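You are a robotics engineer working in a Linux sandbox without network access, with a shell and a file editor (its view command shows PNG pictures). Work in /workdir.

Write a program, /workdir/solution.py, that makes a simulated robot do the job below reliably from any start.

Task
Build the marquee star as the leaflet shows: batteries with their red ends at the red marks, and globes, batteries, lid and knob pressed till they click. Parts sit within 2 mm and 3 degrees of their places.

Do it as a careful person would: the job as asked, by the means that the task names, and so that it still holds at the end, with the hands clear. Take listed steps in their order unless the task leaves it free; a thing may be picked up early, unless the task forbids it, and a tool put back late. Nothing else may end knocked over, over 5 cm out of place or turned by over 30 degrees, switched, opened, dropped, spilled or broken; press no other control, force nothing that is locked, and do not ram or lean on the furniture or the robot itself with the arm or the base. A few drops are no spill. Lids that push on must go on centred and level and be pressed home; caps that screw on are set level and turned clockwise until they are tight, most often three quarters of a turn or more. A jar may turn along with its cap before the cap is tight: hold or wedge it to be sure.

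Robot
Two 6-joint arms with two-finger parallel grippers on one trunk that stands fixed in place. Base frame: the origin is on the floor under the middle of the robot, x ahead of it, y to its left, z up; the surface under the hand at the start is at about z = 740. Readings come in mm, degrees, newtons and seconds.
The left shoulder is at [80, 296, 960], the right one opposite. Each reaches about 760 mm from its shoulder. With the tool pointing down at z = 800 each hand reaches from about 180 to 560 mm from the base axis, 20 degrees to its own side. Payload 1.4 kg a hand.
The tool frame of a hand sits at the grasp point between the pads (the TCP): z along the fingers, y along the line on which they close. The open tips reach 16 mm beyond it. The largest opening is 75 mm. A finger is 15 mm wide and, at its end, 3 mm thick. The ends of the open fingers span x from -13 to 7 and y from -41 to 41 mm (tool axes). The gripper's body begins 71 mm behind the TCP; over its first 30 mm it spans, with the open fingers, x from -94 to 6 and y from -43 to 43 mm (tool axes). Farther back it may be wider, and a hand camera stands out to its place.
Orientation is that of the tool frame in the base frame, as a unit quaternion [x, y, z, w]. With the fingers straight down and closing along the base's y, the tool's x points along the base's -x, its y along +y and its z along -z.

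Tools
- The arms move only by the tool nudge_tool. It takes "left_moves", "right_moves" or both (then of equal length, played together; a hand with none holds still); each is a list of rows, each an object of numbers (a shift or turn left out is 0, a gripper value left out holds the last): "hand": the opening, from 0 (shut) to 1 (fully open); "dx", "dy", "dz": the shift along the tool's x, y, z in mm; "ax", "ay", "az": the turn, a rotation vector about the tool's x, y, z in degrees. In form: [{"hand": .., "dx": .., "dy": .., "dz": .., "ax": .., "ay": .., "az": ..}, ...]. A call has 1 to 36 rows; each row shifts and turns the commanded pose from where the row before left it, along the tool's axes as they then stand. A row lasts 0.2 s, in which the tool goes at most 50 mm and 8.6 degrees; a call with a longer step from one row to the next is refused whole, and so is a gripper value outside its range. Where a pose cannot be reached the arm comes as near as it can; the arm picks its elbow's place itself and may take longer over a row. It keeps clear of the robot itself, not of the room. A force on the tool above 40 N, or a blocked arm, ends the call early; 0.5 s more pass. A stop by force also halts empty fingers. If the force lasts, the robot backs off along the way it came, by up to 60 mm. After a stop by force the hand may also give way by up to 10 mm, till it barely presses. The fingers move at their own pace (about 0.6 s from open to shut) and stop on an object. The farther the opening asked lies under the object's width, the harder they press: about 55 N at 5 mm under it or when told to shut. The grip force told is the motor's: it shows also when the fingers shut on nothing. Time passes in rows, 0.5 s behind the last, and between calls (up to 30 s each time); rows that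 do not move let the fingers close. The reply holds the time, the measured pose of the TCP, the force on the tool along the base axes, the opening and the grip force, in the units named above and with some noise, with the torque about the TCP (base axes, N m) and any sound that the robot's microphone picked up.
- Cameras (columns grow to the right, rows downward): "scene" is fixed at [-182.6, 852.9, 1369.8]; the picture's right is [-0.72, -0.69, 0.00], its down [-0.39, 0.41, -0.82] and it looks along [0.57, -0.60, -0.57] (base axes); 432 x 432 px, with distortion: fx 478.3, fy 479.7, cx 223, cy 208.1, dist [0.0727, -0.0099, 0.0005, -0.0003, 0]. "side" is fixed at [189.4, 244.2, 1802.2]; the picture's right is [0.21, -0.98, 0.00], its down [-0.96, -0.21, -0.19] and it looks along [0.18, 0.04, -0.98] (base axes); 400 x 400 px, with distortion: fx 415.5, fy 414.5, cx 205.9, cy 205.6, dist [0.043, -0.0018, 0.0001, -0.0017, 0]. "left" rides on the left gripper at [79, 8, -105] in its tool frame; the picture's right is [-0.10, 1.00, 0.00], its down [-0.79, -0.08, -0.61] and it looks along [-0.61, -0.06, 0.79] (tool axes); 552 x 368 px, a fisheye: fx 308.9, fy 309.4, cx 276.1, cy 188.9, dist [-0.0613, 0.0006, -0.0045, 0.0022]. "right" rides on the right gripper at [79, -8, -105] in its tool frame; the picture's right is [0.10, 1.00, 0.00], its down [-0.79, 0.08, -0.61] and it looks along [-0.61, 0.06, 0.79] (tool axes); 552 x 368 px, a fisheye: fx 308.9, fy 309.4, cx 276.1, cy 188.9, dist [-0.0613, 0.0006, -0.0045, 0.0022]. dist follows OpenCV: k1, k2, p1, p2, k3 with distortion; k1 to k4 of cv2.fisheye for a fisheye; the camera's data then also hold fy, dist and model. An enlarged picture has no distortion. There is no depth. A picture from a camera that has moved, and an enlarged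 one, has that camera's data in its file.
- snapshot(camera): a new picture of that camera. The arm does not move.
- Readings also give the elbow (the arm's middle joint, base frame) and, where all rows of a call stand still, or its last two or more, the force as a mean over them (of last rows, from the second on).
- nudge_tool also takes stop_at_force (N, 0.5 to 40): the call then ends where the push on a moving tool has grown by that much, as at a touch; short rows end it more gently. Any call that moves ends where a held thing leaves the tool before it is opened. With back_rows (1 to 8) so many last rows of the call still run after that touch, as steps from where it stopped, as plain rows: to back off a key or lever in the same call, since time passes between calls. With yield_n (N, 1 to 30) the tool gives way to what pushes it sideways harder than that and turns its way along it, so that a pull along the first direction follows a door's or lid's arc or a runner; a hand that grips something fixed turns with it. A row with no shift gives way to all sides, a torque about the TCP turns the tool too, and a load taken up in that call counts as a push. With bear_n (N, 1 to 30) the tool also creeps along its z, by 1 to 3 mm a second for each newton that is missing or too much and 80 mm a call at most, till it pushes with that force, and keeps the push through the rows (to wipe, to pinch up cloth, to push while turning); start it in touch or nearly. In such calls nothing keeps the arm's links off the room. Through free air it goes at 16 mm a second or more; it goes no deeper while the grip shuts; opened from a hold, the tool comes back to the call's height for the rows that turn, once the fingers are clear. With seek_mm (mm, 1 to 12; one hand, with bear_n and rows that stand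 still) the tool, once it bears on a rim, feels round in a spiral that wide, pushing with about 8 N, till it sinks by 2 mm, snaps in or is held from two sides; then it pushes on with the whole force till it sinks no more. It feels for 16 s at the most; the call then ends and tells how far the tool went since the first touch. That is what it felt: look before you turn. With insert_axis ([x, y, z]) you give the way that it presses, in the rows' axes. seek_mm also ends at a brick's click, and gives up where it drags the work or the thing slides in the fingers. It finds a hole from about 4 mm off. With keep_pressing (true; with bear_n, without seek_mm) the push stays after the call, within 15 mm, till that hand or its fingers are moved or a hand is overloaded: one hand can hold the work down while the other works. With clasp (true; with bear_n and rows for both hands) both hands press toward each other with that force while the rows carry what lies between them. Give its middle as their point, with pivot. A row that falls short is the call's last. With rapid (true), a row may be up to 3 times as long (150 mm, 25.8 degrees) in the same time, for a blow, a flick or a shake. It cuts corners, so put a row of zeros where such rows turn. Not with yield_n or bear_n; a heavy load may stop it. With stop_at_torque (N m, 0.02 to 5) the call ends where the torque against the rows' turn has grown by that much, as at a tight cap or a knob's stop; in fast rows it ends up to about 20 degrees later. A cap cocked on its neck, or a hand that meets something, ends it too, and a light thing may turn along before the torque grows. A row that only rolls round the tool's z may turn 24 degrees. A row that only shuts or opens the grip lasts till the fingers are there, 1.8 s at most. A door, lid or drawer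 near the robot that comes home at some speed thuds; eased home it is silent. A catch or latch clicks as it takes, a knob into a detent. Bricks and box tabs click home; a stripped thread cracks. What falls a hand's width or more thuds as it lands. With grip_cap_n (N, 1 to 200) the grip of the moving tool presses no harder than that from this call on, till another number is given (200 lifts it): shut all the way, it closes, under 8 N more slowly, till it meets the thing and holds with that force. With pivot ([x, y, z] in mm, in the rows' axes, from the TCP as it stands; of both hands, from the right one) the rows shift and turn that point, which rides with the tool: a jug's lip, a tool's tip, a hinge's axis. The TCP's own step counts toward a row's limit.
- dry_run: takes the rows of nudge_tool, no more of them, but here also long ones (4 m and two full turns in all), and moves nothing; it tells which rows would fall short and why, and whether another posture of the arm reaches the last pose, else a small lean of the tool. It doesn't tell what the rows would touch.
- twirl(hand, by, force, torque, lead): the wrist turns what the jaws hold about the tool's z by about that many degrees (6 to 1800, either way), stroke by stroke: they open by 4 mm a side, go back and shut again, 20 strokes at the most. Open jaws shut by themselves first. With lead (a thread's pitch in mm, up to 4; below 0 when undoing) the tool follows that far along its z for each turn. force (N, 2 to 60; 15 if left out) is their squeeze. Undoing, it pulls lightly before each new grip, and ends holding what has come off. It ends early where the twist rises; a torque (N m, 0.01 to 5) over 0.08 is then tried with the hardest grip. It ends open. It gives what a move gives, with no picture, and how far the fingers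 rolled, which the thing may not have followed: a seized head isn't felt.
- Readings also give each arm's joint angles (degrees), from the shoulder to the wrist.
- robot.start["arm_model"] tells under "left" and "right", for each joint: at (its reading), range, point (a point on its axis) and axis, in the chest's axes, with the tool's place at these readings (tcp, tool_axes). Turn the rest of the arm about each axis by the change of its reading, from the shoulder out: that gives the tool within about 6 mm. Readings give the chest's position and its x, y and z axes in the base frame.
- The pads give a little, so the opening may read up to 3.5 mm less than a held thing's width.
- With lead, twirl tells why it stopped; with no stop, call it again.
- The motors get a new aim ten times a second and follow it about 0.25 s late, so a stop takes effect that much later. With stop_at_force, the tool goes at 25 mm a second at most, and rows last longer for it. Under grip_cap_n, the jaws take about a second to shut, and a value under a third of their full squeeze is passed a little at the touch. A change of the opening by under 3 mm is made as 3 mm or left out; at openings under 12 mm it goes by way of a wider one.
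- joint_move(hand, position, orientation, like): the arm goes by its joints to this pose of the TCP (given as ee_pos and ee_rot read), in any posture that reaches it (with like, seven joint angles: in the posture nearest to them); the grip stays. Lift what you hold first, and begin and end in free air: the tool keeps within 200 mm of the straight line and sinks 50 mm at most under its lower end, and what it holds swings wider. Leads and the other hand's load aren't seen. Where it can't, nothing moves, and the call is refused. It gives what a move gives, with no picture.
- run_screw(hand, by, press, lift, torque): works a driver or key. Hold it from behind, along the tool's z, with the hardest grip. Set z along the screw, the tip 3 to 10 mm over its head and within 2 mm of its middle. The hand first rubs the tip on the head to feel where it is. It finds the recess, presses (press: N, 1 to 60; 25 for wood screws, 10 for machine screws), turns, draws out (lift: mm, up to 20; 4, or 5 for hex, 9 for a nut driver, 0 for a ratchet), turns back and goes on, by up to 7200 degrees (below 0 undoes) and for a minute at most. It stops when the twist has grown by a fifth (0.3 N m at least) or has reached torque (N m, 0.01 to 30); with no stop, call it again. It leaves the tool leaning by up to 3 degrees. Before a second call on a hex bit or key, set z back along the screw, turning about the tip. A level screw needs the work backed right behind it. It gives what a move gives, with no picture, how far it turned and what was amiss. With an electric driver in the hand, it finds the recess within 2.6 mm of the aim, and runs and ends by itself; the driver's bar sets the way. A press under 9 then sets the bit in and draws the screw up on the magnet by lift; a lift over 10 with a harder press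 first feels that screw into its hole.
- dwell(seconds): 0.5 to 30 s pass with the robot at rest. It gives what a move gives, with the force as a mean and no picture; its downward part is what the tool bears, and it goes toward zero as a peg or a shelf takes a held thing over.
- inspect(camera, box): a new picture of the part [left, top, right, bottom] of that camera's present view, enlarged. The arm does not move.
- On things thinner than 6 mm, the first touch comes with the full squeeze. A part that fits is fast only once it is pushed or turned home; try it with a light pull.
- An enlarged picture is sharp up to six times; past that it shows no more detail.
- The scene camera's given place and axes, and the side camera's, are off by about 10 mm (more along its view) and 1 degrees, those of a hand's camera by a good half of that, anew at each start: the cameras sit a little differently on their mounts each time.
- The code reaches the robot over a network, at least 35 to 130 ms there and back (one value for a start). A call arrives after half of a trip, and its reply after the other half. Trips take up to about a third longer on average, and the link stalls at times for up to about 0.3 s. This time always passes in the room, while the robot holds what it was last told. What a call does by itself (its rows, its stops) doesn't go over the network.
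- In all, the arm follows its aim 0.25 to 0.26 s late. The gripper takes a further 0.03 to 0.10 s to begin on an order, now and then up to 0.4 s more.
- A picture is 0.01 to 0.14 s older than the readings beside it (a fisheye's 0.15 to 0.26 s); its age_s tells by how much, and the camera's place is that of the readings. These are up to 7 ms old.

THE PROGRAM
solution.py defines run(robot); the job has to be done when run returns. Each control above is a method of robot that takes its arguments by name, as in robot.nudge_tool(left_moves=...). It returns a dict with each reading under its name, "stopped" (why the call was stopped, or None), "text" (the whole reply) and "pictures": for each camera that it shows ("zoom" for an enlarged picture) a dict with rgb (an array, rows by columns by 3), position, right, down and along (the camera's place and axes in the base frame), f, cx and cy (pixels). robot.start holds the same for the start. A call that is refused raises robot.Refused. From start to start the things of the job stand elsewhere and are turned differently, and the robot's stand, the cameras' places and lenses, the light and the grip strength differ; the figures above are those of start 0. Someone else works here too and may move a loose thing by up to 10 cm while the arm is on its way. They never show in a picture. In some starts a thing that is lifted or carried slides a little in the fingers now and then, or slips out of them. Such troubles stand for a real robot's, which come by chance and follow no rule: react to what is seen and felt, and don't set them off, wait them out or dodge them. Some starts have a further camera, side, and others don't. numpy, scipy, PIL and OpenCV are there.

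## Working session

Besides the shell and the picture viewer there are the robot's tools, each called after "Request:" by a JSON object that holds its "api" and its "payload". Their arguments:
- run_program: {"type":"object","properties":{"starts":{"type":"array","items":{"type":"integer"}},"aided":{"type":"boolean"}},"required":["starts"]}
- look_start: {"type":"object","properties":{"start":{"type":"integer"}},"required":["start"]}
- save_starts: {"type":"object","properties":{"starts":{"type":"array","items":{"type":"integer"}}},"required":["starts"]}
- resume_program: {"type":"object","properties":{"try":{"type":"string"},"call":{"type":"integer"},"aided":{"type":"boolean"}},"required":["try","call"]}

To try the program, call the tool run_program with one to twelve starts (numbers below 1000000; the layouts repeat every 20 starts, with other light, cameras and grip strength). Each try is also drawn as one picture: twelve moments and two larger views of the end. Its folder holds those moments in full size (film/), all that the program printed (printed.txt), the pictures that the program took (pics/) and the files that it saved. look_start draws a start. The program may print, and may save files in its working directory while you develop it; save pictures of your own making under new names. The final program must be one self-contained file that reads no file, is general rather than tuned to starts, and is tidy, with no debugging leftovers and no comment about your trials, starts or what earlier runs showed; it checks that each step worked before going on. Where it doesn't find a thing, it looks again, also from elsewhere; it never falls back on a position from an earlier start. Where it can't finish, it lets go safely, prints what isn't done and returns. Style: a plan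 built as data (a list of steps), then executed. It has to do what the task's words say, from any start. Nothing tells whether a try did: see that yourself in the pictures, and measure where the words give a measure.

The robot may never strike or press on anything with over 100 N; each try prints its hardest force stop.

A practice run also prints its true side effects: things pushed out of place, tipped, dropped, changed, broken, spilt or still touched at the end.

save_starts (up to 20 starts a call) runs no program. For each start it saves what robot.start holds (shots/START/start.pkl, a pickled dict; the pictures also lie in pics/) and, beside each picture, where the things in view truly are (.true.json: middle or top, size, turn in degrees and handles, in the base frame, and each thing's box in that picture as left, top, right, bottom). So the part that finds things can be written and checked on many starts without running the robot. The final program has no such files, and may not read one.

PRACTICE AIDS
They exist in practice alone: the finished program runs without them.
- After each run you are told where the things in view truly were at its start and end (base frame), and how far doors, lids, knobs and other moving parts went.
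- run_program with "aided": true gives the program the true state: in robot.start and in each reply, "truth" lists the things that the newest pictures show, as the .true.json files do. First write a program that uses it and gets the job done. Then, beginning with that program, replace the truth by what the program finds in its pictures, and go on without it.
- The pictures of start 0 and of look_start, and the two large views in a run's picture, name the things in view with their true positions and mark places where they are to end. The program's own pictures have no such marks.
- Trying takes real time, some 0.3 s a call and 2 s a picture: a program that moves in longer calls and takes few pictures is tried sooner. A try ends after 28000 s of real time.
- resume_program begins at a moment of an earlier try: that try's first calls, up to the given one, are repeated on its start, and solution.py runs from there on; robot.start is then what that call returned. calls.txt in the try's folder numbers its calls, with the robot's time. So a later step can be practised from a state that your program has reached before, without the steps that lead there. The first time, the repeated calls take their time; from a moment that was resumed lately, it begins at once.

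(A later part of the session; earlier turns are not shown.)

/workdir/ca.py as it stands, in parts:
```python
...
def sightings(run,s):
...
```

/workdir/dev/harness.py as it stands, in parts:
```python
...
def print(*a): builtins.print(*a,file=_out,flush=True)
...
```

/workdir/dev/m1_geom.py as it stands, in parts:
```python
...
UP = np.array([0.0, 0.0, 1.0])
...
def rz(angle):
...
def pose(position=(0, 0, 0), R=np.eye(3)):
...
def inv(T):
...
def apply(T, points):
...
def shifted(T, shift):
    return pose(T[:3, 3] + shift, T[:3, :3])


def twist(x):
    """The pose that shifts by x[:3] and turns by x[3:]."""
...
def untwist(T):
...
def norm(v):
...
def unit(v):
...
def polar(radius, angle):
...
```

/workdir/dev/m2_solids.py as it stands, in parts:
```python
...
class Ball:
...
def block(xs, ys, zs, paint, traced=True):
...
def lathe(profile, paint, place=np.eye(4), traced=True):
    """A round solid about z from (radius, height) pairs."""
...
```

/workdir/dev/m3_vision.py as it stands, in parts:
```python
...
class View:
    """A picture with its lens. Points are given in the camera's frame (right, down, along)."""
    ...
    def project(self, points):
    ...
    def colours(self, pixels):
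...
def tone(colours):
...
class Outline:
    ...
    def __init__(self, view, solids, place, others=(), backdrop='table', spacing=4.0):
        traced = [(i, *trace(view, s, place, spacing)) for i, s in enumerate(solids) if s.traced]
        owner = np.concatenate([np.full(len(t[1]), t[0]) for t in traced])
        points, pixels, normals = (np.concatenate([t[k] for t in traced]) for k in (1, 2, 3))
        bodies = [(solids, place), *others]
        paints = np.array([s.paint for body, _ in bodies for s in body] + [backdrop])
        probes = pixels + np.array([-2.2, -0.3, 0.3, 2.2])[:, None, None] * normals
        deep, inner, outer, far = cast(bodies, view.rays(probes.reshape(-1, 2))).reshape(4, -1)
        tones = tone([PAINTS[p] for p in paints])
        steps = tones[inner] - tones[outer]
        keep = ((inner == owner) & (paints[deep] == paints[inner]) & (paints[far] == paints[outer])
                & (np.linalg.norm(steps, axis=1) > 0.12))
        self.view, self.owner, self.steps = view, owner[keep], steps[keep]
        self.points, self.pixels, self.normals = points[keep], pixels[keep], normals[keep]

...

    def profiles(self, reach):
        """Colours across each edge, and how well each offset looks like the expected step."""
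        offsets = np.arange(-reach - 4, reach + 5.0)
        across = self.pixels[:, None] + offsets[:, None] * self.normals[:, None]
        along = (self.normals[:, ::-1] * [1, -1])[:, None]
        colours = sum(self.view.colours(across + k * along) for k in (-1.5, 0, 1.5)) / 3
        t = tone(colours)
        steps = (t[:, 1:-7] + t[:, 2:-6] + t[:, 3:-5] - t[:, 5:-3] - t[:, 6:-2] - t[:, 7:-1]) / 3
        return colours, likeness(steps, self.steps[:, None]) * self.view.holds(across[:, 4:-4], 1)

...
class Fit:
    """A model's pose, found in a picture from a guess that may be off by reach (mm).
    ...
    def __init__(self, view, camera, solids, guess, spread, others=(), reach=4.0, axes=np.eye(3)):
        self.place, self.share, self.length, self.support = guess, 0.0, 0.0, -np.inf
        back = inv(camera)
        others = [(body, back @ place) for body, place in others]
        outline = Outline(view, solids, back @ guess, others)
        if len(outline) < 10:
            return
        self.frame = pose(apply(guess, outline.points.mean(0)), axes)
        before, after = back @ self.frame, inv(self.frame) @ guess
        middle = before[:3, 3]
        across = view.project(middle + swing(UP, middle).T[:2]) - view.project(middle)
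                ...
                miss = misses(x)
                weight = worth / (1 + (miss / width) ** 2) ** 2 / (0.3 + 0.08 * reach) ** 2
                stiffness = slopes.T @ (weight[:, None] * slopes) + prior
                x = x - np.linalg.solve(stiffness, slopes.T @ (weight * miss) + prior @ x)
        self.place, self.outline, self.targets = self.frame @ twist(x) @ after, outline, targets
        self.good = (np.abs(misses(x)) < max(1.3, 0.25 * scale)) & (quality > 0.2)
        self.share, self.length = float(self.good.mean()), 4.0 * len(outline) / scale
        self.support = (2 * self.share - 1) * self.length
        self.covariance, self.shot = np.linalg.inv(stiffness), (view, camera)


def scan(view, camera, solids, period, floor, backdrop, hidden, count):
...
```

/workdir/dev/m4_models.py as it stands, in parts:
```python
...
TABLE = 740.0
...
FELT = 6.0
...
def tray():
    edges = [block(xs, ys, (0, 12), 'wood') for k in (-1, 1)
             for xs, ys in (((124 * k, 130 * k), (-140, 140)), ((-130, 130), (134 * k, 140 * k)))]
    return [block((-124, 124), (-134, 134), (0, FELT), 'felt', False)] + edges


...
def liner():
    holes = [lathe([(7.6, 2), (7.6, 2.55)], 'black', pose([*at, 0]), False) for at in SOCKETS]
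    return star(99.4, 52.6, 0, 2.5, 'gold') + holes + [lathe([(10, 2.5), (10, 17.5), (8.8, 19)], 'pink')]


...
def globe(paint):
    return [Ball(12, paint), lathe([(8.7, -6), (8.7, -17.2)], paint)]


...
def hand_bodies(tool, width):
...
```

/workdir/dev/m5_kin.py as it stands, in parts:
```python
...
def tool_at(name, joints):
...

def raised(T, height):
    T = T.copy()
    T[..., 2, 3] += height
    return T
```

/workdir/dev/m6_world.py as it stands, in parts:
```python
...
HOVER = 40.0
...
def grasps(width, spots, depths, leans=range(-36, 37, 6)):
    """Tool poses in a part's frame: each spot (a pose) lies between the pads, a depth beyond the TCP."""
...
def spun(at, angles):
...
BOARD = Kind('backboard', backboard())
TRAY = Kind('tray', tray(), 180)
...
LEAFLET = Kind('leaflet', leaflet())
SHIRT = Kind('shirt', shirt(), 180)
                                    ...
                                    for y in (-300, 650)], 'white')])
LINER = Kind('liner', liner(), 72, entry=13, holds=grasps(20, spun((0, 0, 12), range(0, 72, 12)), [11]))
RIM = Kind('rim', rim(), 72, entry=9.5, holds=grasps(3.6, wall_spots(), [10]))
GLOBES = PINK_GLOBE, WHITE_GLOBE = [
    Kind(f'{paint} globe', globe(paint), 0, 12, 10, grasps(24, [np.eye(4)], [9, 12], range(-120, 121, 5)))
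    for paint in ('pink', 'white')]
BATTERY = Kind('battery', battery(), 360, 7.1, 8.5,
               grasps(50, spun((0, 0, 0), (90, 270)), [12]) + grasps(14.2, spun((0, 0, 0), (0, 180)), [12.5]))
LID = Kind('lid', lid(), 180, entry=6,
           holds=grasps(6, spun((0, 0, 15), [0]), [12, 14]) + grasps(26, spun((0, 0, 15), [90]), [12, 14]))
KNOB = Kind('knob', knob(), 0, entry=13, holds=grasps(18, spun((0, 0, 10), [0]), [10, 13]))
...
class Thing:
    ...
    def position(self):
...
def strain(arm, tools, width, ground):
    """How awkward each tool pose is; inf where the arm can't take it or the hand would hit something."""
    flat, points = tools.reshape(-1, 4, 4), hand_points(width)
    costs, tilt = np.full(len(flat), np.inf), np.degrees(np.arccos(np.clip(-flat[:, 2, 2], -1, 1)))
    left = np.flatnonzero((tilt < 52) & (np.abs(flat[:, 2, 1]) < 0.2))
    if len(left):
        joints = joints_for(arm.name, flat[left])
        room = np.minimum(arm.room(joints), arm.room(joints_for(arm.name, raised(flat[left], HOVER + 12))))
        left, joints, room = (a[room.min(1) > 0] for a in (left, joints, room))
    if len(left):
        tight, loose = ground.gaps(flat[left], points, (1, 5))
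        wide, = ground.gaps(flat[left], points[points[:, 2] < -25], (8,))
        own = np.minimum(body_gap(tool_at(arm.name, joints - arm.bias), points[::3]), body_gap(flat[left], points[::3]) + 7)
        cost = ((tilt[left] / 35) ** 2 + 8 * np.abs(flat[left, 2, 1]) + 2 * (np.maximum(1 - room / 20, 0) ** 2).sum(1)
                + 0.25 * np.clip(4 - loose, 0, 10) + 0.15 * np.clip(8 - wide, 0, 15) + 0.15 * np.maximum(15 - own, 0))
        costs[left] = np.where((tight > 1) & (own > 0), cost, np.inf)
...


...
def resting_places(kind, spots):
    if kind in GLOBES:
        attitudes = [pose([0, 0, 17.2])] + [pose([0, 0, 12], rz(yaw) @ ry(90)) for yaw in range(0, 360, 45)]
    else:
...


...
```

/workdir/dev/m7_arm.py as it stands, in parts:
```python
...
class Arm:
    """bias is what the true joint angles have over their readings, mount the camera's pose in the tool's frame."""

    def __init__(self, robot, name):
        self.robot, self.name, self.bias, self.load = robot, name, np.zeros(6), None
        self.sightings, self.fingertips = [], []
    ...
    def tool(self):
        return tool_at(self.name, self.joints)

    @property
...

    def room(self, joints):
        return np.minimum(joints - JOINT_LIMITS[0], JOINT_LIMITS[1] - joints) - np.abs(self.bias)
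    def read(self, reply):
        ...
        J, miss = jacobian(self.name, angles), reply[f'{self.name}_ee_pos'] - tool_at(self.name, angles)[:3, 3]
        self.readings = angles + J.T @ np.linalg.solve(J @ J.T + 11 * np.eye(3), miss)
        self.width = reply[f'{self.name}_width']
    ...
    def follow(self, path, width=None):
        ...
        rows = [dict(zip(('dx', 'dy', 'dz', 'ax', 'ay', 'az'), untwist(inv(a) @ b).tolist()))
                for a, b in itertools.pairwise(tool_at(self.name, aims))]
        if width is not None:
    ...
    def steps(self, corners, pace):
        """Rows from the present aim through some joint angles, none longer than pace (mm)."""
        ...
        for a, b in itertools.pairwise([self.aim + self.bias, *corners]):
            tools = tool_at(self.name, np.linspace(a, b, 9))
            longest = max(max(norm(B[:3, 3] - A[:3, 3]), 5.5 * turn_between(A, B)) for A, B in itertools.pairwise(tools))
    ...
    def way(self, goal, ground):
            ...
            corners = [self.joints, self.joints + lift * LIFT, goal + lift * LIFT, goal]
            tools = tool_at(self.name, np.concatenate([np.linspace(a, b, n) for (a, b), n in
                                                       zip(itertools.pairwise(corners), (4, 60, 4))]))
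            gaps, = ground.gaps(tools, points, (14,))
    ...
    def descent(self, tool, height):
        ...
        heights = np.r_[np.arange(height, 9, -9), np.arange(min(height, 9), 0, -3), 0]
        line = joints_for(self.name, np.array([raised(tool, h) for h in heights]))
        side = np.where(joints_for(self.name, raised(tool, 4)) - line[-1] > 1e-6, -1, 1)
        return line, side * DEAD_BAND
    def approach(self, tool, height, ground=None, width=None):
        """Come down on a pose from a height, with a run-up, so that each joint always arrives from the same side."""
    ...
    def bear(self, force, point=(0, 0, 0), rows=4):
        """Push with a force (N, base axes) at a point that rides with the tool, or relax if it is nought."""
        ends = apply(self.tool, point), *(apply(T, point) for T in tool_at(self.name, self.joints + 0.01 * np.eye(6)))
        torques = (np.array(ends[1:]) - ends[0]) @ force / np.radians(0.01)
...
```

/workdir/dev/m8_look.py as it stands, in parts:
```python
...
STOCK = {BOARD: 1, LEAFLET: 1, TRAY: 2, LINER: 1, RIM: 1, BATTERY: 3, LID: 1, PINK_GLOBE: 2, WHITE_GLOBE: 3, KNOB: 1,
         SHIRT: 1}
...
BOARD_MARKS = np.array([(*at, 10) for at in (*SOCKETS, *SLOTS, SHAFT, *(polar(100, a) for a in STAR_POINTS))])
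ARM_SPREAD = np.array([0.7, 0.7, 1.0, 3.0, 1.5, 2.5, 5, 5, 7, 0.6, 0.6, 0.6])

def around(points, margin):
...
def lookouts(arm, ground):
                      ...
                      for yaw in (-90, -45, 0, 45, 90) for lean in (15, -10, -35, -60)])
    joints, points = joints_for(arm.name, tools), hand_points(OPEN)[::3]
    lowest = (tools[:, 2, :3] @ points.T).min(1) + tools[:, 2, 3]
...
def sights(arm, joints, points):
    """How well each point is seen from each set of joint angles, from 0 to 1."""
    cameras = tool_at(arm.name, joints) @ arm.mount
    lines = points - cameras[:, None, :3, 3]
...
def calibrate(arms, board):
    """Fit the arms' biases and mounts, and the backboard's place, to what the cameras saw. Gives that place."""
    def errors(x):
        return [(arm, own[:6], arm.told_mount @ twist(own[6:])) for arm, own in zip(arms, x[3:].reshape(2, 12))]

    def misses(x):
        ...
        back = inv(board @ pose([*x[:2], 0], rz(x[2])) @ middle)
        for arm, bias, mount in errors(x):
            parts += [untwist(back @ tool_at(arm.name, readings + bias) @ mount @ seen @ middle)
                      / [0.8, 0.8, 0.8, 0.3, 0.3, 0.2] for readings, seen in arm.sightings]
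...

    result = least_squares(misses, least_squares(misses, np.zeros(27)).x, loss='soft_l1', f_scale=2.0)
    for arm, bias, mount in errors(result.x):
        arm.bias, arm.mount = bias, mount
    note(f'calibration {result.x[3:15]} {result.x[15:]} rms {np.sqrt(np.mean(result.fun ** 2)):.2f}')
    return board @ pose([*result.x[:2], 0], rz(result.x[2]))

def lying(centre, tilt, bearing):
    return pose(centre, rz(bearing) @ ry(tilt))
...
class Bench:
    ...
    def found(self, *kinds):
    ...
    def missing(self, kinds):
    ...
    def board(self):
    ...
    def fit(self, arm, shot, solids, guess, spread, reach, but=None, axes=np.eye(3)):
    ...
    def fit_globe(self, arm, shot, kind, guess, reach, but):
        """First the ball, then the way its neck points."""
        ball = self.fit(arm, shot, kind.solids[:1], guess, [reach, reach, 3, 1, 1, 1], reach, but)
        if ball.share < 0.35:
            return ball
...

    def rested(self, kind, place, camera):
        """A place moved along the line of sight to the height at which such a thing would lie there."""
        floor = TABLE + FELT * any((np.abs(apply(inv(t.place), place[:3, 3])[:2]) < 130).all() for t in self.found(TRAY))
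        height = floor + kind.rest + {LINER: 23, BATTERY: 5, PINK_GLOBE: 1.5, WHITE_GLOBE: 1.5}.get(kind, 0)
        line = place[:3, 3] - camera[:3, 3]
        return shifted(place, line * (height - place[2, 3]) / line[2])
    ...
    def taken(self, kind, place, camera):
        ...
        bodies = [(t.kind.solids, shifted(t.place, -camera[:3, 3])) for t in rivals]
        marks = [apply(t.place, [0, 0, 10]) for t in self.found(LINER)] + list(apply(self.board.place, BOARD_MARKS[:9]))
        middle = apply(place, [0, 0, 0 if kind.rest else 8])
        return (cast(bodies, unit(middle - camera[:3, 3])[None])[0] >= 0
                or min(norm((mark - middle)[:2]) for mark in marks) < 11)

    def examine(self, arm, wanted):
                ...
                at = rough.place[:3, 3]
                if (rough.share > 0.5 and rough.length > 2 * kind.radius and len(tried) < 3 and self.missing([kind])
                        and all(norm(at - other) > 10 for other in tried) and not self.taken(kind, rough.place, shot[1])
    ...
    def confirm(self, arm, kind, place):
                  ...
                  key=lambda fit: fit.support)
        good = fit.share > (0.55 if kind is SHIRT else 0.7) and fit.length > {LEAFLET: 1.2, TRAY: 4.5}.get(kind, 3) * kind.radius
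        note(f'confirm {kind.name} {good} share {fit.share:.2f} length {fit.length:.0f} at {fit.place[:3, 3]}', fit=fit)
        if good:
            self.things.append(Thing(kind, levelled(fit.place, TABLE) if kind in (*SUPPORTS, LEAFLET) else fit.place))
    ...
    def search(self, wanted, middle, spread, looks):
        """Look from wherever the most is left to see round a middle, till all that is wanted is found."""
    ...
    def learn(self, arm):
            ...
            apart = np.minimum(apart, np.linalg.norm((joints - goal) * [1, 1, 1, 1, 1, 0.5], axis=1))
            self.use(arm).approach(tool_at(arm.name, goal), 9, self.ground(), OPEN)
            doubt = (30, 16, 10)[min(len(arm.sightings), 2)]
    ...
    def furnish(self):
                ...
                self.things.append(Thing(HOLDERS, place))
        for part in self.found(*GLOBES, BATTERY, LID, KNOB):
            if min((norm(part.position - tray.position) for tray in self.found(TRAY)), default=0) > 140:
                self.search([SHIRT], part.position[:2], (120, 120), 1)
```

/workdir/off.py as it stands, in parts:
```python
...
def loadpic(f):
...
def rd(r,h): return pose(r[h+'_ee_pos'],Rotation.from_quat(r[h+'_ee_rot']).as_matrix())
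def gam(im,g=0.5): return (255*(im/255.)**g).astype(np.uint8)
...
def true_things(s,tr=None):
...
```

View /workdir/v/a.png

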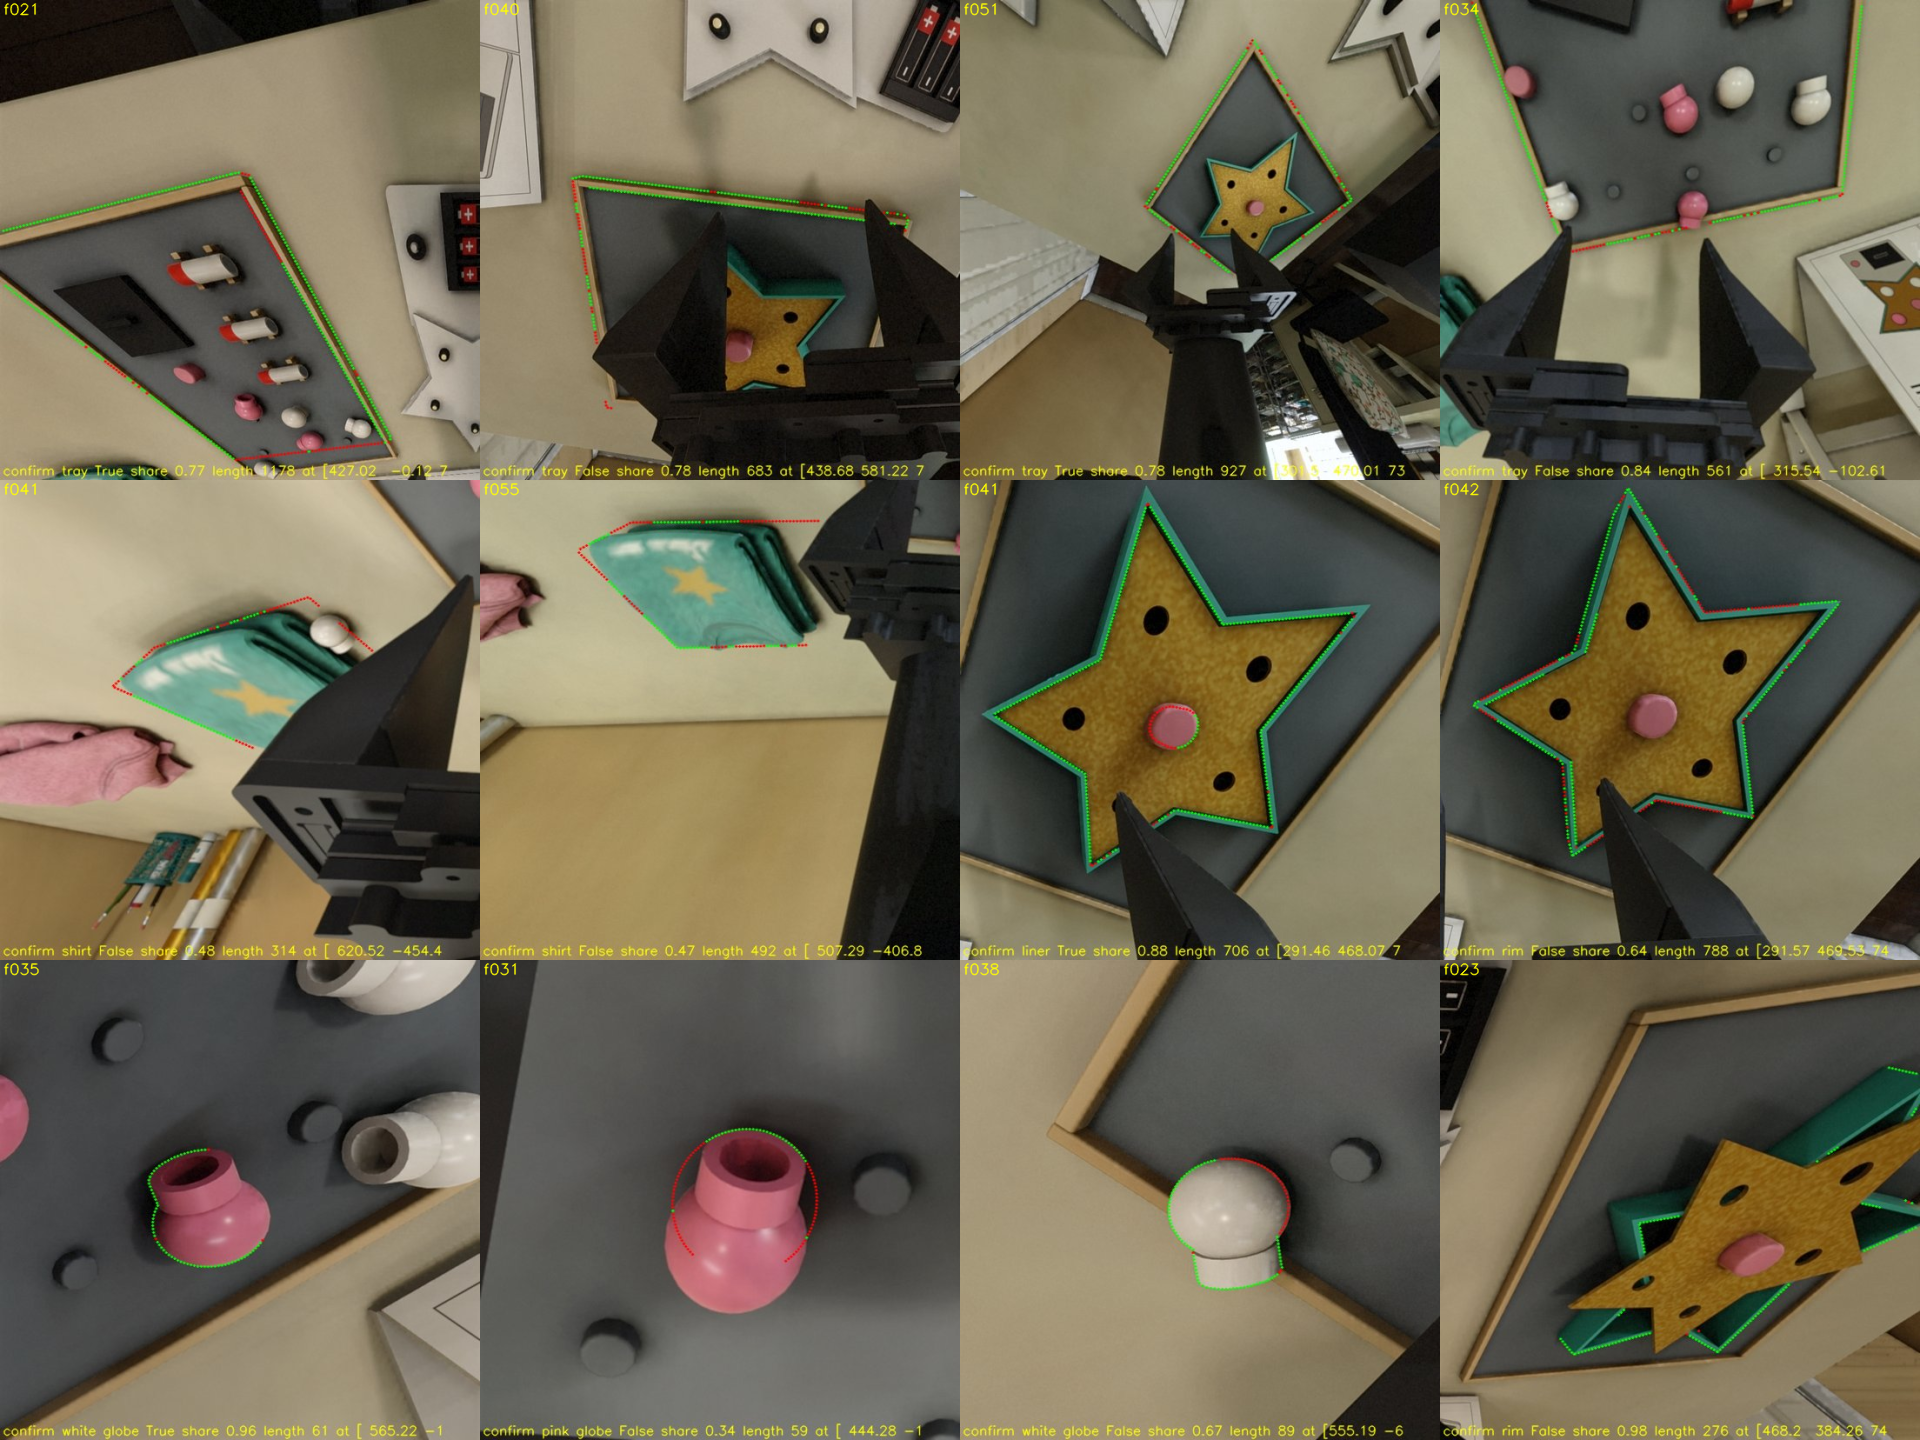

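```bash
cd /workdir && ls runs/012_start16/pics | head -8; cat >> off.py <<'E'
def fits_of(run):
    L=pickle.load(open(f'runs/{run}/log.pkl','rb')); out={}; n=0; last=None; kw0=None
    for name,kw,r in L:
        if name=='fit': out[kw['n']]=dict(kw,pic=pic,reply=last,hand=kw0['camera'])
        else:
            n+=1
            if name in('inspect','snapshot'): kw0=kw; pic=n
            else: last=r
    return out
def view_of(run,f):
    return View(loadpic(glob.glob(f"runs/{run}/pics/{f['pic']:03d}_*.png")[0]))
E
cat > t.py <<'E'
exec(open('off.py').read())
for run,n in (('012_start16',41),('012_start0',22),('012_start3',22),('012_start5',22)):
    f=fits_of(run)[n]; v=view_of(run,f); best=[]
    for r in (10,10.5,11,11.5,12,12.5):
      for h in (17,18,19,20):
        so=liner()[:-1]+[lathe([(r,2.5),(r,h-1.3),(r-1.2,h)],'pink')]
        F=Fit(v,f['camera'],so,f['place'],[3,3,3,1,1,2],[],2)
        o=F.outline; m=o.owner==len(so)-1
        e=((v.project(apply(inv(f['camera'])@F.place,o.points))-F.targets)*o.normals).sum(1)[m]
        best.append((np.sqrt(np.mean(np.minimum(e**2,4))).round(2),r,h,round(F.share,2)))
    print(run,sorted(best)[:4])
E
python3 t.py
```

```text
000_left.json
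000_left.png
000_right.json
000_right.png
000_scene.json
000_scene.png
000_side.json
000_side.pngTraceback (most recent call last):
  File "/workdir/t.py", line 8, in <module>
    o=F.outline; m=o.owner==len(so)-1
      ^^^^^^^^^
AttributeError: 'Fit' object has no attribute 'outline'
```

```bash
cd /workdir && ls runs/012_start16/pics | grep png | tr '\n' ' ' | cut -c1-700; echo; ls runs/012_start16/pics | grep png | wc -l; wc -l runs/012_start16/calls.txt; grep -c -E "inspect|snapshot" runs/012_start16/calls.txt
```

```text
000_left.png 000_right.png 000_scene.png 000_side.png 001_left.png 002_zoom.png 006_zoom.png 009_zoom.png 010_zoom.png 012_zoom.png 013_zoom.png 017_zoom.png 018_zoom.png 021_zoom.png 024_zoom.png 027_zoom.png 032_zoom.png 034_zoom.png 035_zoom.png 039_zoom.png 040_zoom.png 043_zoom.png 044_zoom.png 047_zoom.png 048_zoom.png 051_zoom.png 055_left.png 056_zoom.png 059_left.png 060_zoom.png 061_zoom.png 062_zoom.png 063_zoom.png 064_zoom.png 066_zoom.png 067_zoom.png 068_zoom.png 069_zoom.png 070_zoom.png 071_zoom.png 075_right.png 076_zoom.png 077_zoom.png 078_zoom.png 080_zoom.png 084_left.png 085_zoom.png 086_zoom.png 087_zoom.png 088_zoom.png 089_zoom.png 090_zoom.png 091_zoom.png 095_righ

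90
133 runs/012_start16/calls.txt
86
```

```bash
cd /workdir && python3 - <<'E'
s=open('off.py').read()
s=s.replace("""            n+=1
            if name in('inspect','snapshot'): kw0=kw; pic=n""","""            if name in('inspect','snapshot'): kw0=kw; pic=n; n+=1""")
s=s.replace("""glob.glob(f"runs/{run}/pics/{f['pic']:03d}_*.png")[0]""","""sorted((p for p in glob.glob(f"runs/{run}/pics/*.png") if '/000_' not in p),key=lambda p:int(p.split('/')[-1].split('_')[0]))[f['pic']]""")
open('off.py','w').write(s)
E
python3 t.py
```

```text
012_start16 [(np.float64(1.53), 12, 17, 0.86), (np.float64(1.54), 11, 17, 0.87), (np.float64(1.56), 12, 18, 0.86), (np.float64(1.57), 12, 20, 0.85)]
012_start0 [(np.float64(1.66), 12, 20, 0.84), (np.float64(1.68), 12.5, 20, 0.84), (np.float64(1.72), 12, 18, 0.85), (np.float64(1.73), 12, 17, 0.84)]
012_start3 [(np.float64(0.47), 12, 18, 0.87), (np.float64(0.81), 12, 17, 0.85), (np.float64(0.91), 12.5, 17, 0.85), (np.float64(0.95), 11.5, 18, 0.85)]
012_start5 [(np.float64(1.64), 12.5, 17, 0.79), (np.float64(1.67), 12.5, 19, 0.75), (np.float64(1.67), 12.5, 20, 0.75), (np.float64(1.69), 12.5, 18, 0.79)]
```

```bash
cd /workdir && cat > t.py <<'E'
exec(open('off.py').read())
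ims=[]
for run,n in (('012_start16',41),('012_start0',22),('012_start3',22),('012_start5',22)):
    f=fits_of(run)[n]; v=view_of(run,f)
    so=liner()[:-1]+[lathe([(11,2.5),(11,17.5),(9.8,19)],'pink')]
    F=Fit(v,f['camera'],so[:-1]+[lathe([(11,2.5),(11,17.5),(9.8,19)],'pink',traced=False)],f['place'],[5,5,5,2,2,2],[],2)
    c=v.project(apply(inv(f['camera'])@F.place,[[0,0,10]]))[0].astype(int); h=60; S=4
    im=cv2.resize(gam(v.image,.7)[:,:,::-1],None,fx=S,fy=S,interpolation=cv2.INTER_CUBIC)
    for r,z,col in ((11,2.5,(0,255,0)),(11,19,(255,255,0))):
        for u in v.project(apply(inv(f['camera'])@F.place,np.c_[polar(r,np.arange(0,360,12.)).T,np.full(30,z)])): cv2.circle(im,tuple(np.int32((u+.5)*S)),1,col,-1)
    ims.append(im[(c[1]-h)*S:(c[1]+h)*S,(c[0]-h)*S:(c[0]+h)*S]); print(F.share,F.place[:3,3],F.place[:3,2])
cv2.imwrite('v/a.png',np.hstack([cv2.resize(i,(400,400)) for i in ims]))
E
python3 t.py
```

```text
0.9246376811594202 [291.46 468.06 774.11] [ 0.   -0.01  1.  ]
0.9222222222222223 [433.3  577.85 770.13] [0.   0.01 1.  ]
0.8597122302158273 [454.97 368.56 770.79] [0. 0. 1.]
0.7923497267759563 [343.78 462.8  768.9 ] [0.03 0.01 1.  ]
```

View /workdir/v/a.png

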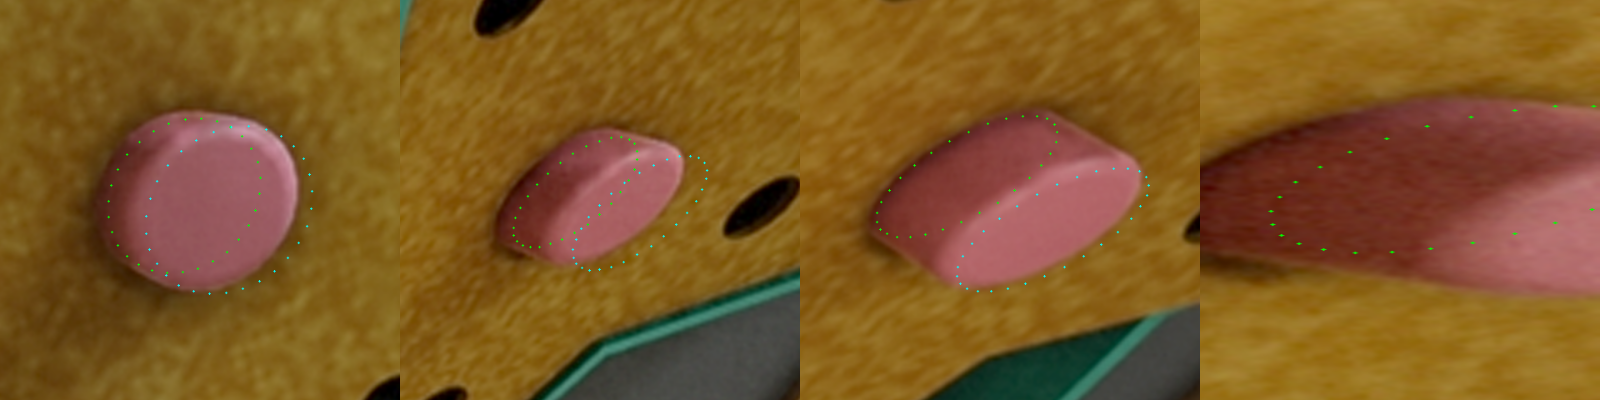

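```bash
cd /workdir && sed -e 's/g=X\[:5\]/g=0*X[:5]/' -e 's/R+\[g\/3/R+[X[:5]\/3/' cc.py > cd.py && python3 cd.py | grep -v "^      "
```

```text
285.6196207864738 633 sag [0. 0. 0. 0. 0.] nominal [-4.14 16.12 86.63 71.55 97.78  9.77] [384.24 338.63 975.16]
0 left [-0.62  2.23  0.93 -0.47 -0.25 -0.75  0.12 -0.04 -1.87  1.91] rms [1.18 0.89 0.76 0.17 0.59 0.07]
0 right [-1.13 -3.11 -1.96  0.17  0.23  0.11  0.09 -0.92  1.8  -0.45] rms [0.66 1.9  0.75 0.29 0.14 0.13]
3 left [-0.21  1.68 -0.42 -0.41  0.05  0.39 -1.06  5.    0.85  0.72] rms [1.24 1.05 0.86 0.32 0.12 0.1 ]
3 right [-0.54  0.5   0.21 -0.1  -0.54 -0.7   0.52  5.52 -1.46 -0.12] rms [0.6  1.34 0.97 0.17 0.24 0.05]
5 left [ 0.71  0.92 -1.22  0.14 -0.4   0.02  0.35  3.22 -1.65 -0.82] rms [0.56 0.86 0.49 0.16 0.32 0.07]
5 right [ 4.79 -0.44 -1.08  0.56  0.9  -0.12 -0.7  -4.15  0.6   0.03] rms [1.26 1.3  1.27 0.29 0.18 0.12]
16 left [-0.33 -0.64 -0.57  0.53  0.31 -0.63  0.03  6.05 -0.6   4.63] rms [0.82 0.84 0.42 0.19 0.17 0.1 ]
16 right [ 1.51 -1.08  0.67  0.52  0.78  0.27  0.52  1.24  2.73 -1.17] rms [1.05 1.41 0.88 0.52 0.14 0.06]
```

```bash
cd /workdir && python3 - <<'E'
import re
def sub(f,*pairs):
    s=open(f).read()
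    for a,b in zip(pairs[::2],pairs[1::2]):
        assert a in s,(f,a)
        s=s.replace(a,b)
    open(f,'w').write(s)
open('ed.py','w').write('''def sub(f,*pairs):
    import glob
    f=glob.glob(f'dev/{f}*.py')[0] if not f.endswith('.py') else f
    s=open(f).read()
    for a,b in zip(pairs[::2],pairs[1::2]):
        assert a in s,(f,a)
        s=s.replace(a,b)
    open(f,'w').write(s)
''')
exec(open('ed.py').read())
sub('m4',"""    edges = [block(xs, ys, (0, 12), 'wood') for k in (-1, 1)
""","""    edges = [block(xs, ys, zs, 'wood') for k in (-1, 1) for zs in ((0, FELT), (FELT, 12))
""","lathe([(10, 2.5), (10, 17.5), (8.8, 19)], 'pink')","lathe([(12, 2.5), (12, 17), (10.8, 18.5)], 'pink')")
sub('m5',"def raised(T, height):",'''def sag(joints):
    """What the links droop beyond the motors' readings under their own weight (degrees)."""
    q = np.radians(joints)
    return np.multiply.outer(np.sin(q[..., 1]), [0, 0.57, 0, 0, 0, 0]) + np.multiply.outer(
        np.sin(q[..., 1:4].sum(-1)), [0, 0, 0.3, 0.8, 0, 0])


def raised(T, height):''',"""def raised(T, height):
    T = T.copy()
    T[..., 2, 3] += height
    return T
""","""def raised(T, height):
    return shifted(T, height * UP)
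""")
sub('m1',"""    return pose(T[:3, 3] + shift, T[:3, :3])
""","""    T = T.copy()
    T[..., :3, 3] += shift
    return T
""")
sub('m6',"grasps(20, spun((0, 0, 12), range(0, 72, 12)), [11])","grasps(24, spun((0, 0, 12), range(0, 72, 12)), [11])",
 "joints_for(arm.name, flat[left])","arm.joints_for(flat[left])","joints_for(arm.name, raised(flat[left], HOVER + 12))","arm.joints_for(raised(flat[left], HOVER + 12))")
sub('m7','''    """bias is what the true joint angles have over their readings, mount the camera's pose in the tool's frame."""''',
'''    """bias is what the true joint angles have over their readings, shift how far the whole arm then lies off,
    and mount the camera's pose in the tool's frame."""''',
"self.robot, self.name, self.bias, self.load = robot, name, np.zeros(6), None","self.robot, self.name, self.bias, self.shift, self.load = robot, name, np.zeros(6), np.zeros(3), None",
"        return tool_at(self.name, self.joints)\n","        return self.tool_at(self.joints)\n",
"    def room(self, joints):","""    def tool_at(self, joints):
        return shifted(tool_at(self.name, joints), self.shift)

    def joints_for(self, tool):
        return joints_for(self.name, shifted(tool, -self.shift))

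    def room(self, joints):""",
"        self.readings = angles + J.T @ np.linalg.solve(J @ J.T + 11 * np.eye(3), miss)","        self.readings = angles + J.T @ np.linalg.solve(J @ J.T + 11 * np.eye(3), miss) + sag(angles)",
"itertools.pairwise(tool_at(self.name, aims))]","itertools.pairwise(tool_at(self.name, aims - sag(aims)))]",
"tools = tool_at(self.name, np.linspace(a, b, 9))","tools = self.tool_at(np.linspace(a, b, 9))",
"""            tools = tool_at(self.name, np.concatenate([np.linspace(a, b, n) for (a, b), n in
                                                       zip(itertools.pairwise(corners), (4, 60, 4))]))""",
"""            tools = self.tool_at(np.concatenate([np.linspace(a, b, n) for (a, b), n in
                                                 zip(itertools.pairwise(corners), (4, 60, 4))]))""",
"joints_for(self.name, np.array(","self.joints_for(np.array(","joints_for(self.name, raised(tool, 4))","self.joints_for(raised(tool, 4))",
"for T in tool_at(self.name, self.joints + 0.01 * np.eye(6))","for T in self.tool_at(self.joints + 0.01 * np.eye(6))")
sub('m8',"ARM_SPREAD = np.array([0.7, 0.7, 1.0, 3.0, 1.5, 2.5, 5, 5, 7, 0.6, 0.6, 0.6])",
"""ARM_SPREAD = np.array([0.5, 0.7, 0.7, 3.5, 2.0, 2.5, 1.5, 1.5, 1.5, 5, 5, 7, 0.6, 0.6, 0.6])
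HOME = np.array([0, 12, 87, 75, 95, 10])        # the posture in which an arm's TCP is where it is read""",
"joints_for(arm.name, tools)","arm.joints_for(tools)","tool_at(arm.name, joints) @ arm.mount","arm.tool_at(joints) @ arm.mount",
"""        return [(arm, own[:6], arm.told_mount @ twist(own[6:])) for arm, own in zip(arms, x[3:].reshape(2, 12))]
""","""        for arm, own in zip(arms, x[3:].reshape(2, -1)):
            read, true = tool_at(arm.name, HOME + np.array([0 * own[:6], own[:6]]))[:, :3, 3]
            yield arm, own[:6], read - true + own[6:9], arm.told_mount @ twist(own[9:])
""","for arm, bias, mount in errors(x):","for arm, bias, shift, mount in errors(x):",
"untwist(back @ tool_at(arm.name, readings + bias) @ mount @ seen @ middle)","untwist(back @ pose(shift) @ tool_at(arm.name, readings + bias) @ mount @ seen @ middle)",
"np.zeros(27)","np.zeros(33)","""    for arm, bias, mount in errors(result.x):
        arm.bias, arm.mount = bias, mount""","""    for arm, bias, shift, mount in errors(result.x):
        arm.bias, arm.shift, arm.mount = bias, shift, mount""",
"{result.x[3:15]} {result.x[15:]}","{result.x[3:18]} {result.x[18:]}","approach(tool_at(arm.name, goal), 9","approach(arm.tool_at(goal), 9")
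E
grep -n "tool_at(\|joints_for(" dev/m[678]*.py | grep "name"
cat > t.py <<'E'
exec(open('ca.py').read().split("if __name__")[0])
note=lambda t,**k:print(t)
class A: pass
for s in (0,3,5,16):
    out,tips,mounts,other=sightings('012',s); TT=true_things(s); B=[t for t in TT if t.kind is BOARD][0].place; arms=[]
    for h in out:
        a=A(); a.name=h; a.told_mount=mounts[h]; a.sightings=[(q+sag(q),seen) for q,seen,_,_ in out[h]]; a.fingertips=tips[h]; arms.append(a)
    b=calibrate(arms,B); print(s,untwist(inv(B)@b))
    for a in arms:
        o=[]
        for q,seen,t in other[a.name]:
            nm=t[8:].split(' True')[0]
            if nm in('knob','lid','battery','pink globe','white globe'):
                cam=pose(a.shift)@tool_at(a.name,q+sag(q)+a.bias)@a.mount; at=(cam@seen)[:3,3]
                c=[x for x in TT if x.kind.name.split()[-1]==nm.split()[-1]]; x=min(c,key=lambda x:norm(x.position-at))
                d=x.position-cam[:3,3]; e=unit(at-cam[:3,3]); p=cam[:3,3]+e*d[2]/e[2]
                o.append(f'{nm[:3]}{(p-x.position)[:2].round(1)} x{norm(d)/norm(seen[:3,3]):.3f}@{norm(d):.0f}')
        print('  ',a.name,' '.join(o))
E
python3 t.py
```

```text
dev/m6_world.py:132:        own = np.minimum(body_gap(tool_at(arm.name, joints - arm.bias), points[::3]), body_gap(flat[left], points[::3]) + 7)
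dev/m7_arm.py:46:        return shifted(tool_at(self.name, joints), self.shift)
dev/m7_arm.py:49:        return joints_for(self.name, shifted(tool, -self.shift))
dev/m7_arm.py:56:        J, miss = jacobian(self.name, angles), reply[f'{self.name}_ee_pos'] - tool_at(self.name, angles)[:3, 3]
dev/m7_arm.py:65:                for a, b in itertools.pairwise(tool_at(self.name, aims - sag(aims)))]
dev/m8_look.py:53:            read, true = tool_at(arm.name, HOME + np.array([0 * own[:6], own[:6]]))[:, :3, 3]
dev/m8_look.py:60:            parts += [untwist(back @ pose(shift) @ tool_at(arm.name, readings + bias) @ mount @ seen @ middle)
calibration [-0.28 -0.73  0.13 -0.22 -1.66  2.32  0.28  2.46  1.85 -3.03 -2.73 -0.62  0.11  0.61  0.01] [ 0.06  0.1  -0.23 -1.16  1.77 -0.48 -0.28 -2.46  0.12  5.31  0.47  8.14  0.21  0.45 -0.14] rms 0.85
0 [-1.46  0.82  0.    0.    0.   -0.02]
   left bat[1.4 4.6] x0.999@357 bat[1.3 4.9] x0.999@363 pin[3.2 2.2] x1.034@424 pin[2.9 8.6] x1.043@415 whi[1.4 5.7] x1.041@391 whi[4. 6.] x1.036@363 kno[2.1 5. ] x1.002@447 bat[-1.5 -0.4] x1.009@233 lid[-0.7 -1.6] x1.014@226 whi[-0.5 -0.1] x1.044@246
   right 
calibration [-0.15 -0.4   0.1   4.25  0.84  0.62 -0.27  1.84  0.02 -5.21  2.1  -3.77 -0.09  0.56 -0.23] [-0.53 -0.69 -0.12  5.58 -1.35  0.23  0.27 -1.84  1.49 -2.69 -0.48  7.26  0.04  0.28 -0.3 ] rms 0.71
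3 [ 0.09  0.25  0.    0.    0.   -0.39]
   left bat[1.  0.9] x0.998@315 bat[0.7 1.1] x0.998@327 bat[0.5 1.1] x0.993@345 lid[0.5 2.2] x1.012@381 pin[ 2.1 -0.7] x1.027@414 pin[-0.7  6.1] x1.042@400 whi[3.8 2.1] x1.030@371 kno[0.7 1.2] x0.982@393
   right whi[ 5.3 -3.7] x1.029@320 whi[ 5.  -6.7] x1.025@287
calibration [-0.41 -0.39  0.26  3.57 -1.54 -0.73  0.27  1.04 -0.22 -3.35  1.02  5.37  0.2   0.04  0.31] [-0.05 -0.34  0.3  -5.35  0.52 -0.59 -0.27 -1.04  0.12 -0.94  2.96  8.86  0.07  0.37 -0.55] rms 0.69
5 [0.09 0.97 0.   0.   0.   0.28]
   left bat[-1.1  2.5] x1.002@304 whi[-2.1  7.1] x1.045@306 bat[2.3 1.4] x1.004@253 pin[-1.8 -0.2] x1.009@319
   right bat[-1.5 -4.7] x0.990@255 lid[-2.6 -2. ] x0.984@225 whi[-3.2 -1. ] x1.021@257 whi[-11.2   0.2] x1.042@349 kno[-4.2 -1.3] x0.987@240
calibration [ 0.58 -0.87  0.27  5.82 -0.58  4.4   0.1   1.92  0.15 -1.86 -3.03 -1.89  0.05  0.25  0.05] [ 0.79 -0.39  0.02  1.59  3.12 -0.92 -0.1  -1.92  1.28  1.26 -5.13 -6.46 -0.11 -0.33 -0.34] rms 0.61
16 [-1.17  1.01  0.    0.    0.    0.17]
   left bat[-1.8  1.7] x0.995@261 bat[-0.9  1.1] x0.994@256 bat[-1.5  1.3] x0.998@272 lid[-2.  2.] x0.997@342 pin[ 0.9 -0.7] x1.011@331 pin[-4.7  5.3] x1.021@375 kno[-1.9  1.4] x0.995@403
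   right whi[-0.4 -1. ] x1.024@231 whi[ 0.8 -1.7] x1.031@235 whi[ -3.1 -16.1] x1.018@479
```

```bash
cd /workdir && python3 - <<'E'
exec(open('ed.py').read())
sub('m4',"return [Ball(12, paint), lathe([(8.7, -6), (8.7, -17.2)], paint)]","return [Ball(12.3, paint), lathe([(8.9, -6), (8.9, -17.6)], paint)]")
sub('m6',"globe(paint), 0, 12, 10, grasps(24,","globe(paint), 0, 12.3, 10, grasps(24.6,","[pose([0, 0, 17.2])] + [pose([0, 0, 12], rz(yaw)","[pose([0, 0, 17.6])] + [pose([0, 0, kind.rest], rz(yaw)")
sub('m3',"""        self.covariance, self.shot = np.linalg.inv(stiffness), (view, camera)
""","""        self.covariance, self.shot = np.linalg.inv(stiffness), (view, camera)
        self.hue_miss = outline.hue_miss()
""","        self.place, self.share, self.length, self.support = guess, 0.0, 0.0, -np.inf\n","        self.place, self.share, self.length, self.support, self.hue_miss = guess, 0.0, 0.0, -np.inf, np.inf\n",
"        self.view, self.owner, self.steps = view, owner[keep], steps[keep]\n","        self.view, self.tones, self.steps = view, tones[owner[keep]], steps[keep]\n",
"    def profiles(self, reach):",'''    def hue_miss(self):
        """How far the hue just inside the edges is from that of the paints."""
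        off = tone(self.view.colours((self.pixels - 3 * self.normals)[None])[0]) - self.tones
        return norm(np.median(off - off.mean(1, keepdims=True), axis=0))

    def profiles(self, reach):''')
sub('m8',"""        good = fit.share > (0.55 if kind is SHIRT else 0.7) and fit.length > {LEAFLET: 1.2, TRAY: 4.5}.get(kind, 3) * kind.radius
        note(f'confirm {kind.name} {good} share {fit.share:.2f} length {fit.length:.0f} at {fit.place[:3, 3]}', fit=fit)
""","""        good = convincing(kind, fit)
        note(f'confirm {kind.name} {good} share {fit.share:.2f} length {fit.length:.0f} hue {fit.hue_miss:.2f} at {fit.place[:3, 3]}', fit=fit)
""","def lying(centre, tilt, bearing):",'''def convincing(kind, fit):
    share, length = {SHIRT: (0.38, 2), LEAFLET: (0.7, 1.2), RIM: (0.65, 2), TRAY: (0.7, 3.5)}.get(kind, (0.7, 3))
    return fit.share > share and fit.length > length * kind.radius and fit.hue_miss < 0.4


def lying(centre, tilt, bearing):''',
"""        ball = self.fit(arm, shot, kind.solids[:1], guess, [reach, reach, 3, 1, 1, 1], reach, but)
""","""        ball = max((self.fit(arm, shot, kind.solids[:1], shifted(guess, step), [reach, reach, 2, 1, 1, 1], reach, but)
                    for step in around(np.zeros((1, 3)), reach) * [1, 1, 0]), key=lambda fit: fit.support)
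""","""        marks = [apply(t.place, [0, 0, 10]) for t in self.found(LINER)] + list(apply(self.board.place, BOARD_MARKS[:9]))
""","""        marks = [t.position for t in self.things if t.kind.small or t.kind is LINER]
        marks += list(apply(self.board.place, BOARD_MARKS[:9]))
""","for mark in marks) < 11)","for mark in marks) < 13)",
"""        for part in self.found(*GLOBES, BATTERY, LID, KNOB):
            if min((norm(part.position - tray.position) for tray in self.found(TRAY)), default=0) > 140:
                self.search([SHIRT], part.position[:2], (120, 120), 1)
""","""        strays = [part.position[:2] for part in self.things if part.kind.small and not self.on_tray(part.position)]
        if strays:
            self.search([SHIRT], max(strays, key=lambda at: norm(at - self.board.position[:2])), (120, 120), 1)
""","""        floor = TABLE + FELT * any((np.abs(apply(inv(t.place), place[:3, 3])[:2]) < 130).all() for t in self.found(TRAY))
        height = floor + kind.rest + {LINER: 23, BATTERY: 5, PINK_GLOBE: 1.5, WHITE_GLOBE: 1.5}.get(kind, 0)
""","""        height = TABLE + FELT * self.on_tray(place[:3, 3]) + kind.rest + {LINER: 23, BATTERY: 5}.get(kind, 0)
""","    def rested(self, kind, place, camera):",'''    def on_tray(self, point):
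        return any((np.abs(apply(inv(tray.place), point)[:2]) < (127, 137)).all() for tray in self.found(TRAY))

    def rested(self, kind, place, camera):''',
"if (rough.share > 0.5 and rough.length > 2 * kind.radius and len(tried) < 3 and self.missing([kind])","if (rough.share > (0.35 if kind is SHIRT else 0.5) and rough.length > 1.5 * kind.radius and rough.hue_miss < 0.5\n                        and len(tried) < 3 and self.missing([kind])")
E
cat > t.py <<'E'
exec(open('off.py').read())
K={k.name:k for k in STOCK}
for s in (0,3,5,16):
    run=f'012_start{s}'; o=[]
    for n,f in fits_of(run).items():
        t=f['text']
        if not t.startswith('confirm'): continue
        nm=t[8:].split(' True')[0].split(' False')[0]; k=K[nm]; v=view_of(run,f)
        F=Fit(v,f['camera'],k.solids,f['place'],[5,5,5,1,1,3],hand_bodies(rd(f['reply'],f['hand']),75),3)
        o.append(f"{n}:{nm[:4]}{'T' if 'True' in t else 'F'} {F.share:.2f} {F.length:.0f} h{F.hue_miss:.2f}")
    print(s,' | '.join(o))
E
python3 t.py
```

```text
Traceback (most recent call last):
  File "/workdir/t.py", line 9, in <module>
    F=Fit(v,f['camera'],k.solids,f['place'],[5,5,5,1,1,3],hand_bodies(rd(f['reply'],f['hand']),75),3)
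                                                                      ~~^^^^^^^^^^^^^^^^^^^^^^
  File "<string>", line 10, in rd
TypeError: 'NoneType' object is not subscriptable
```

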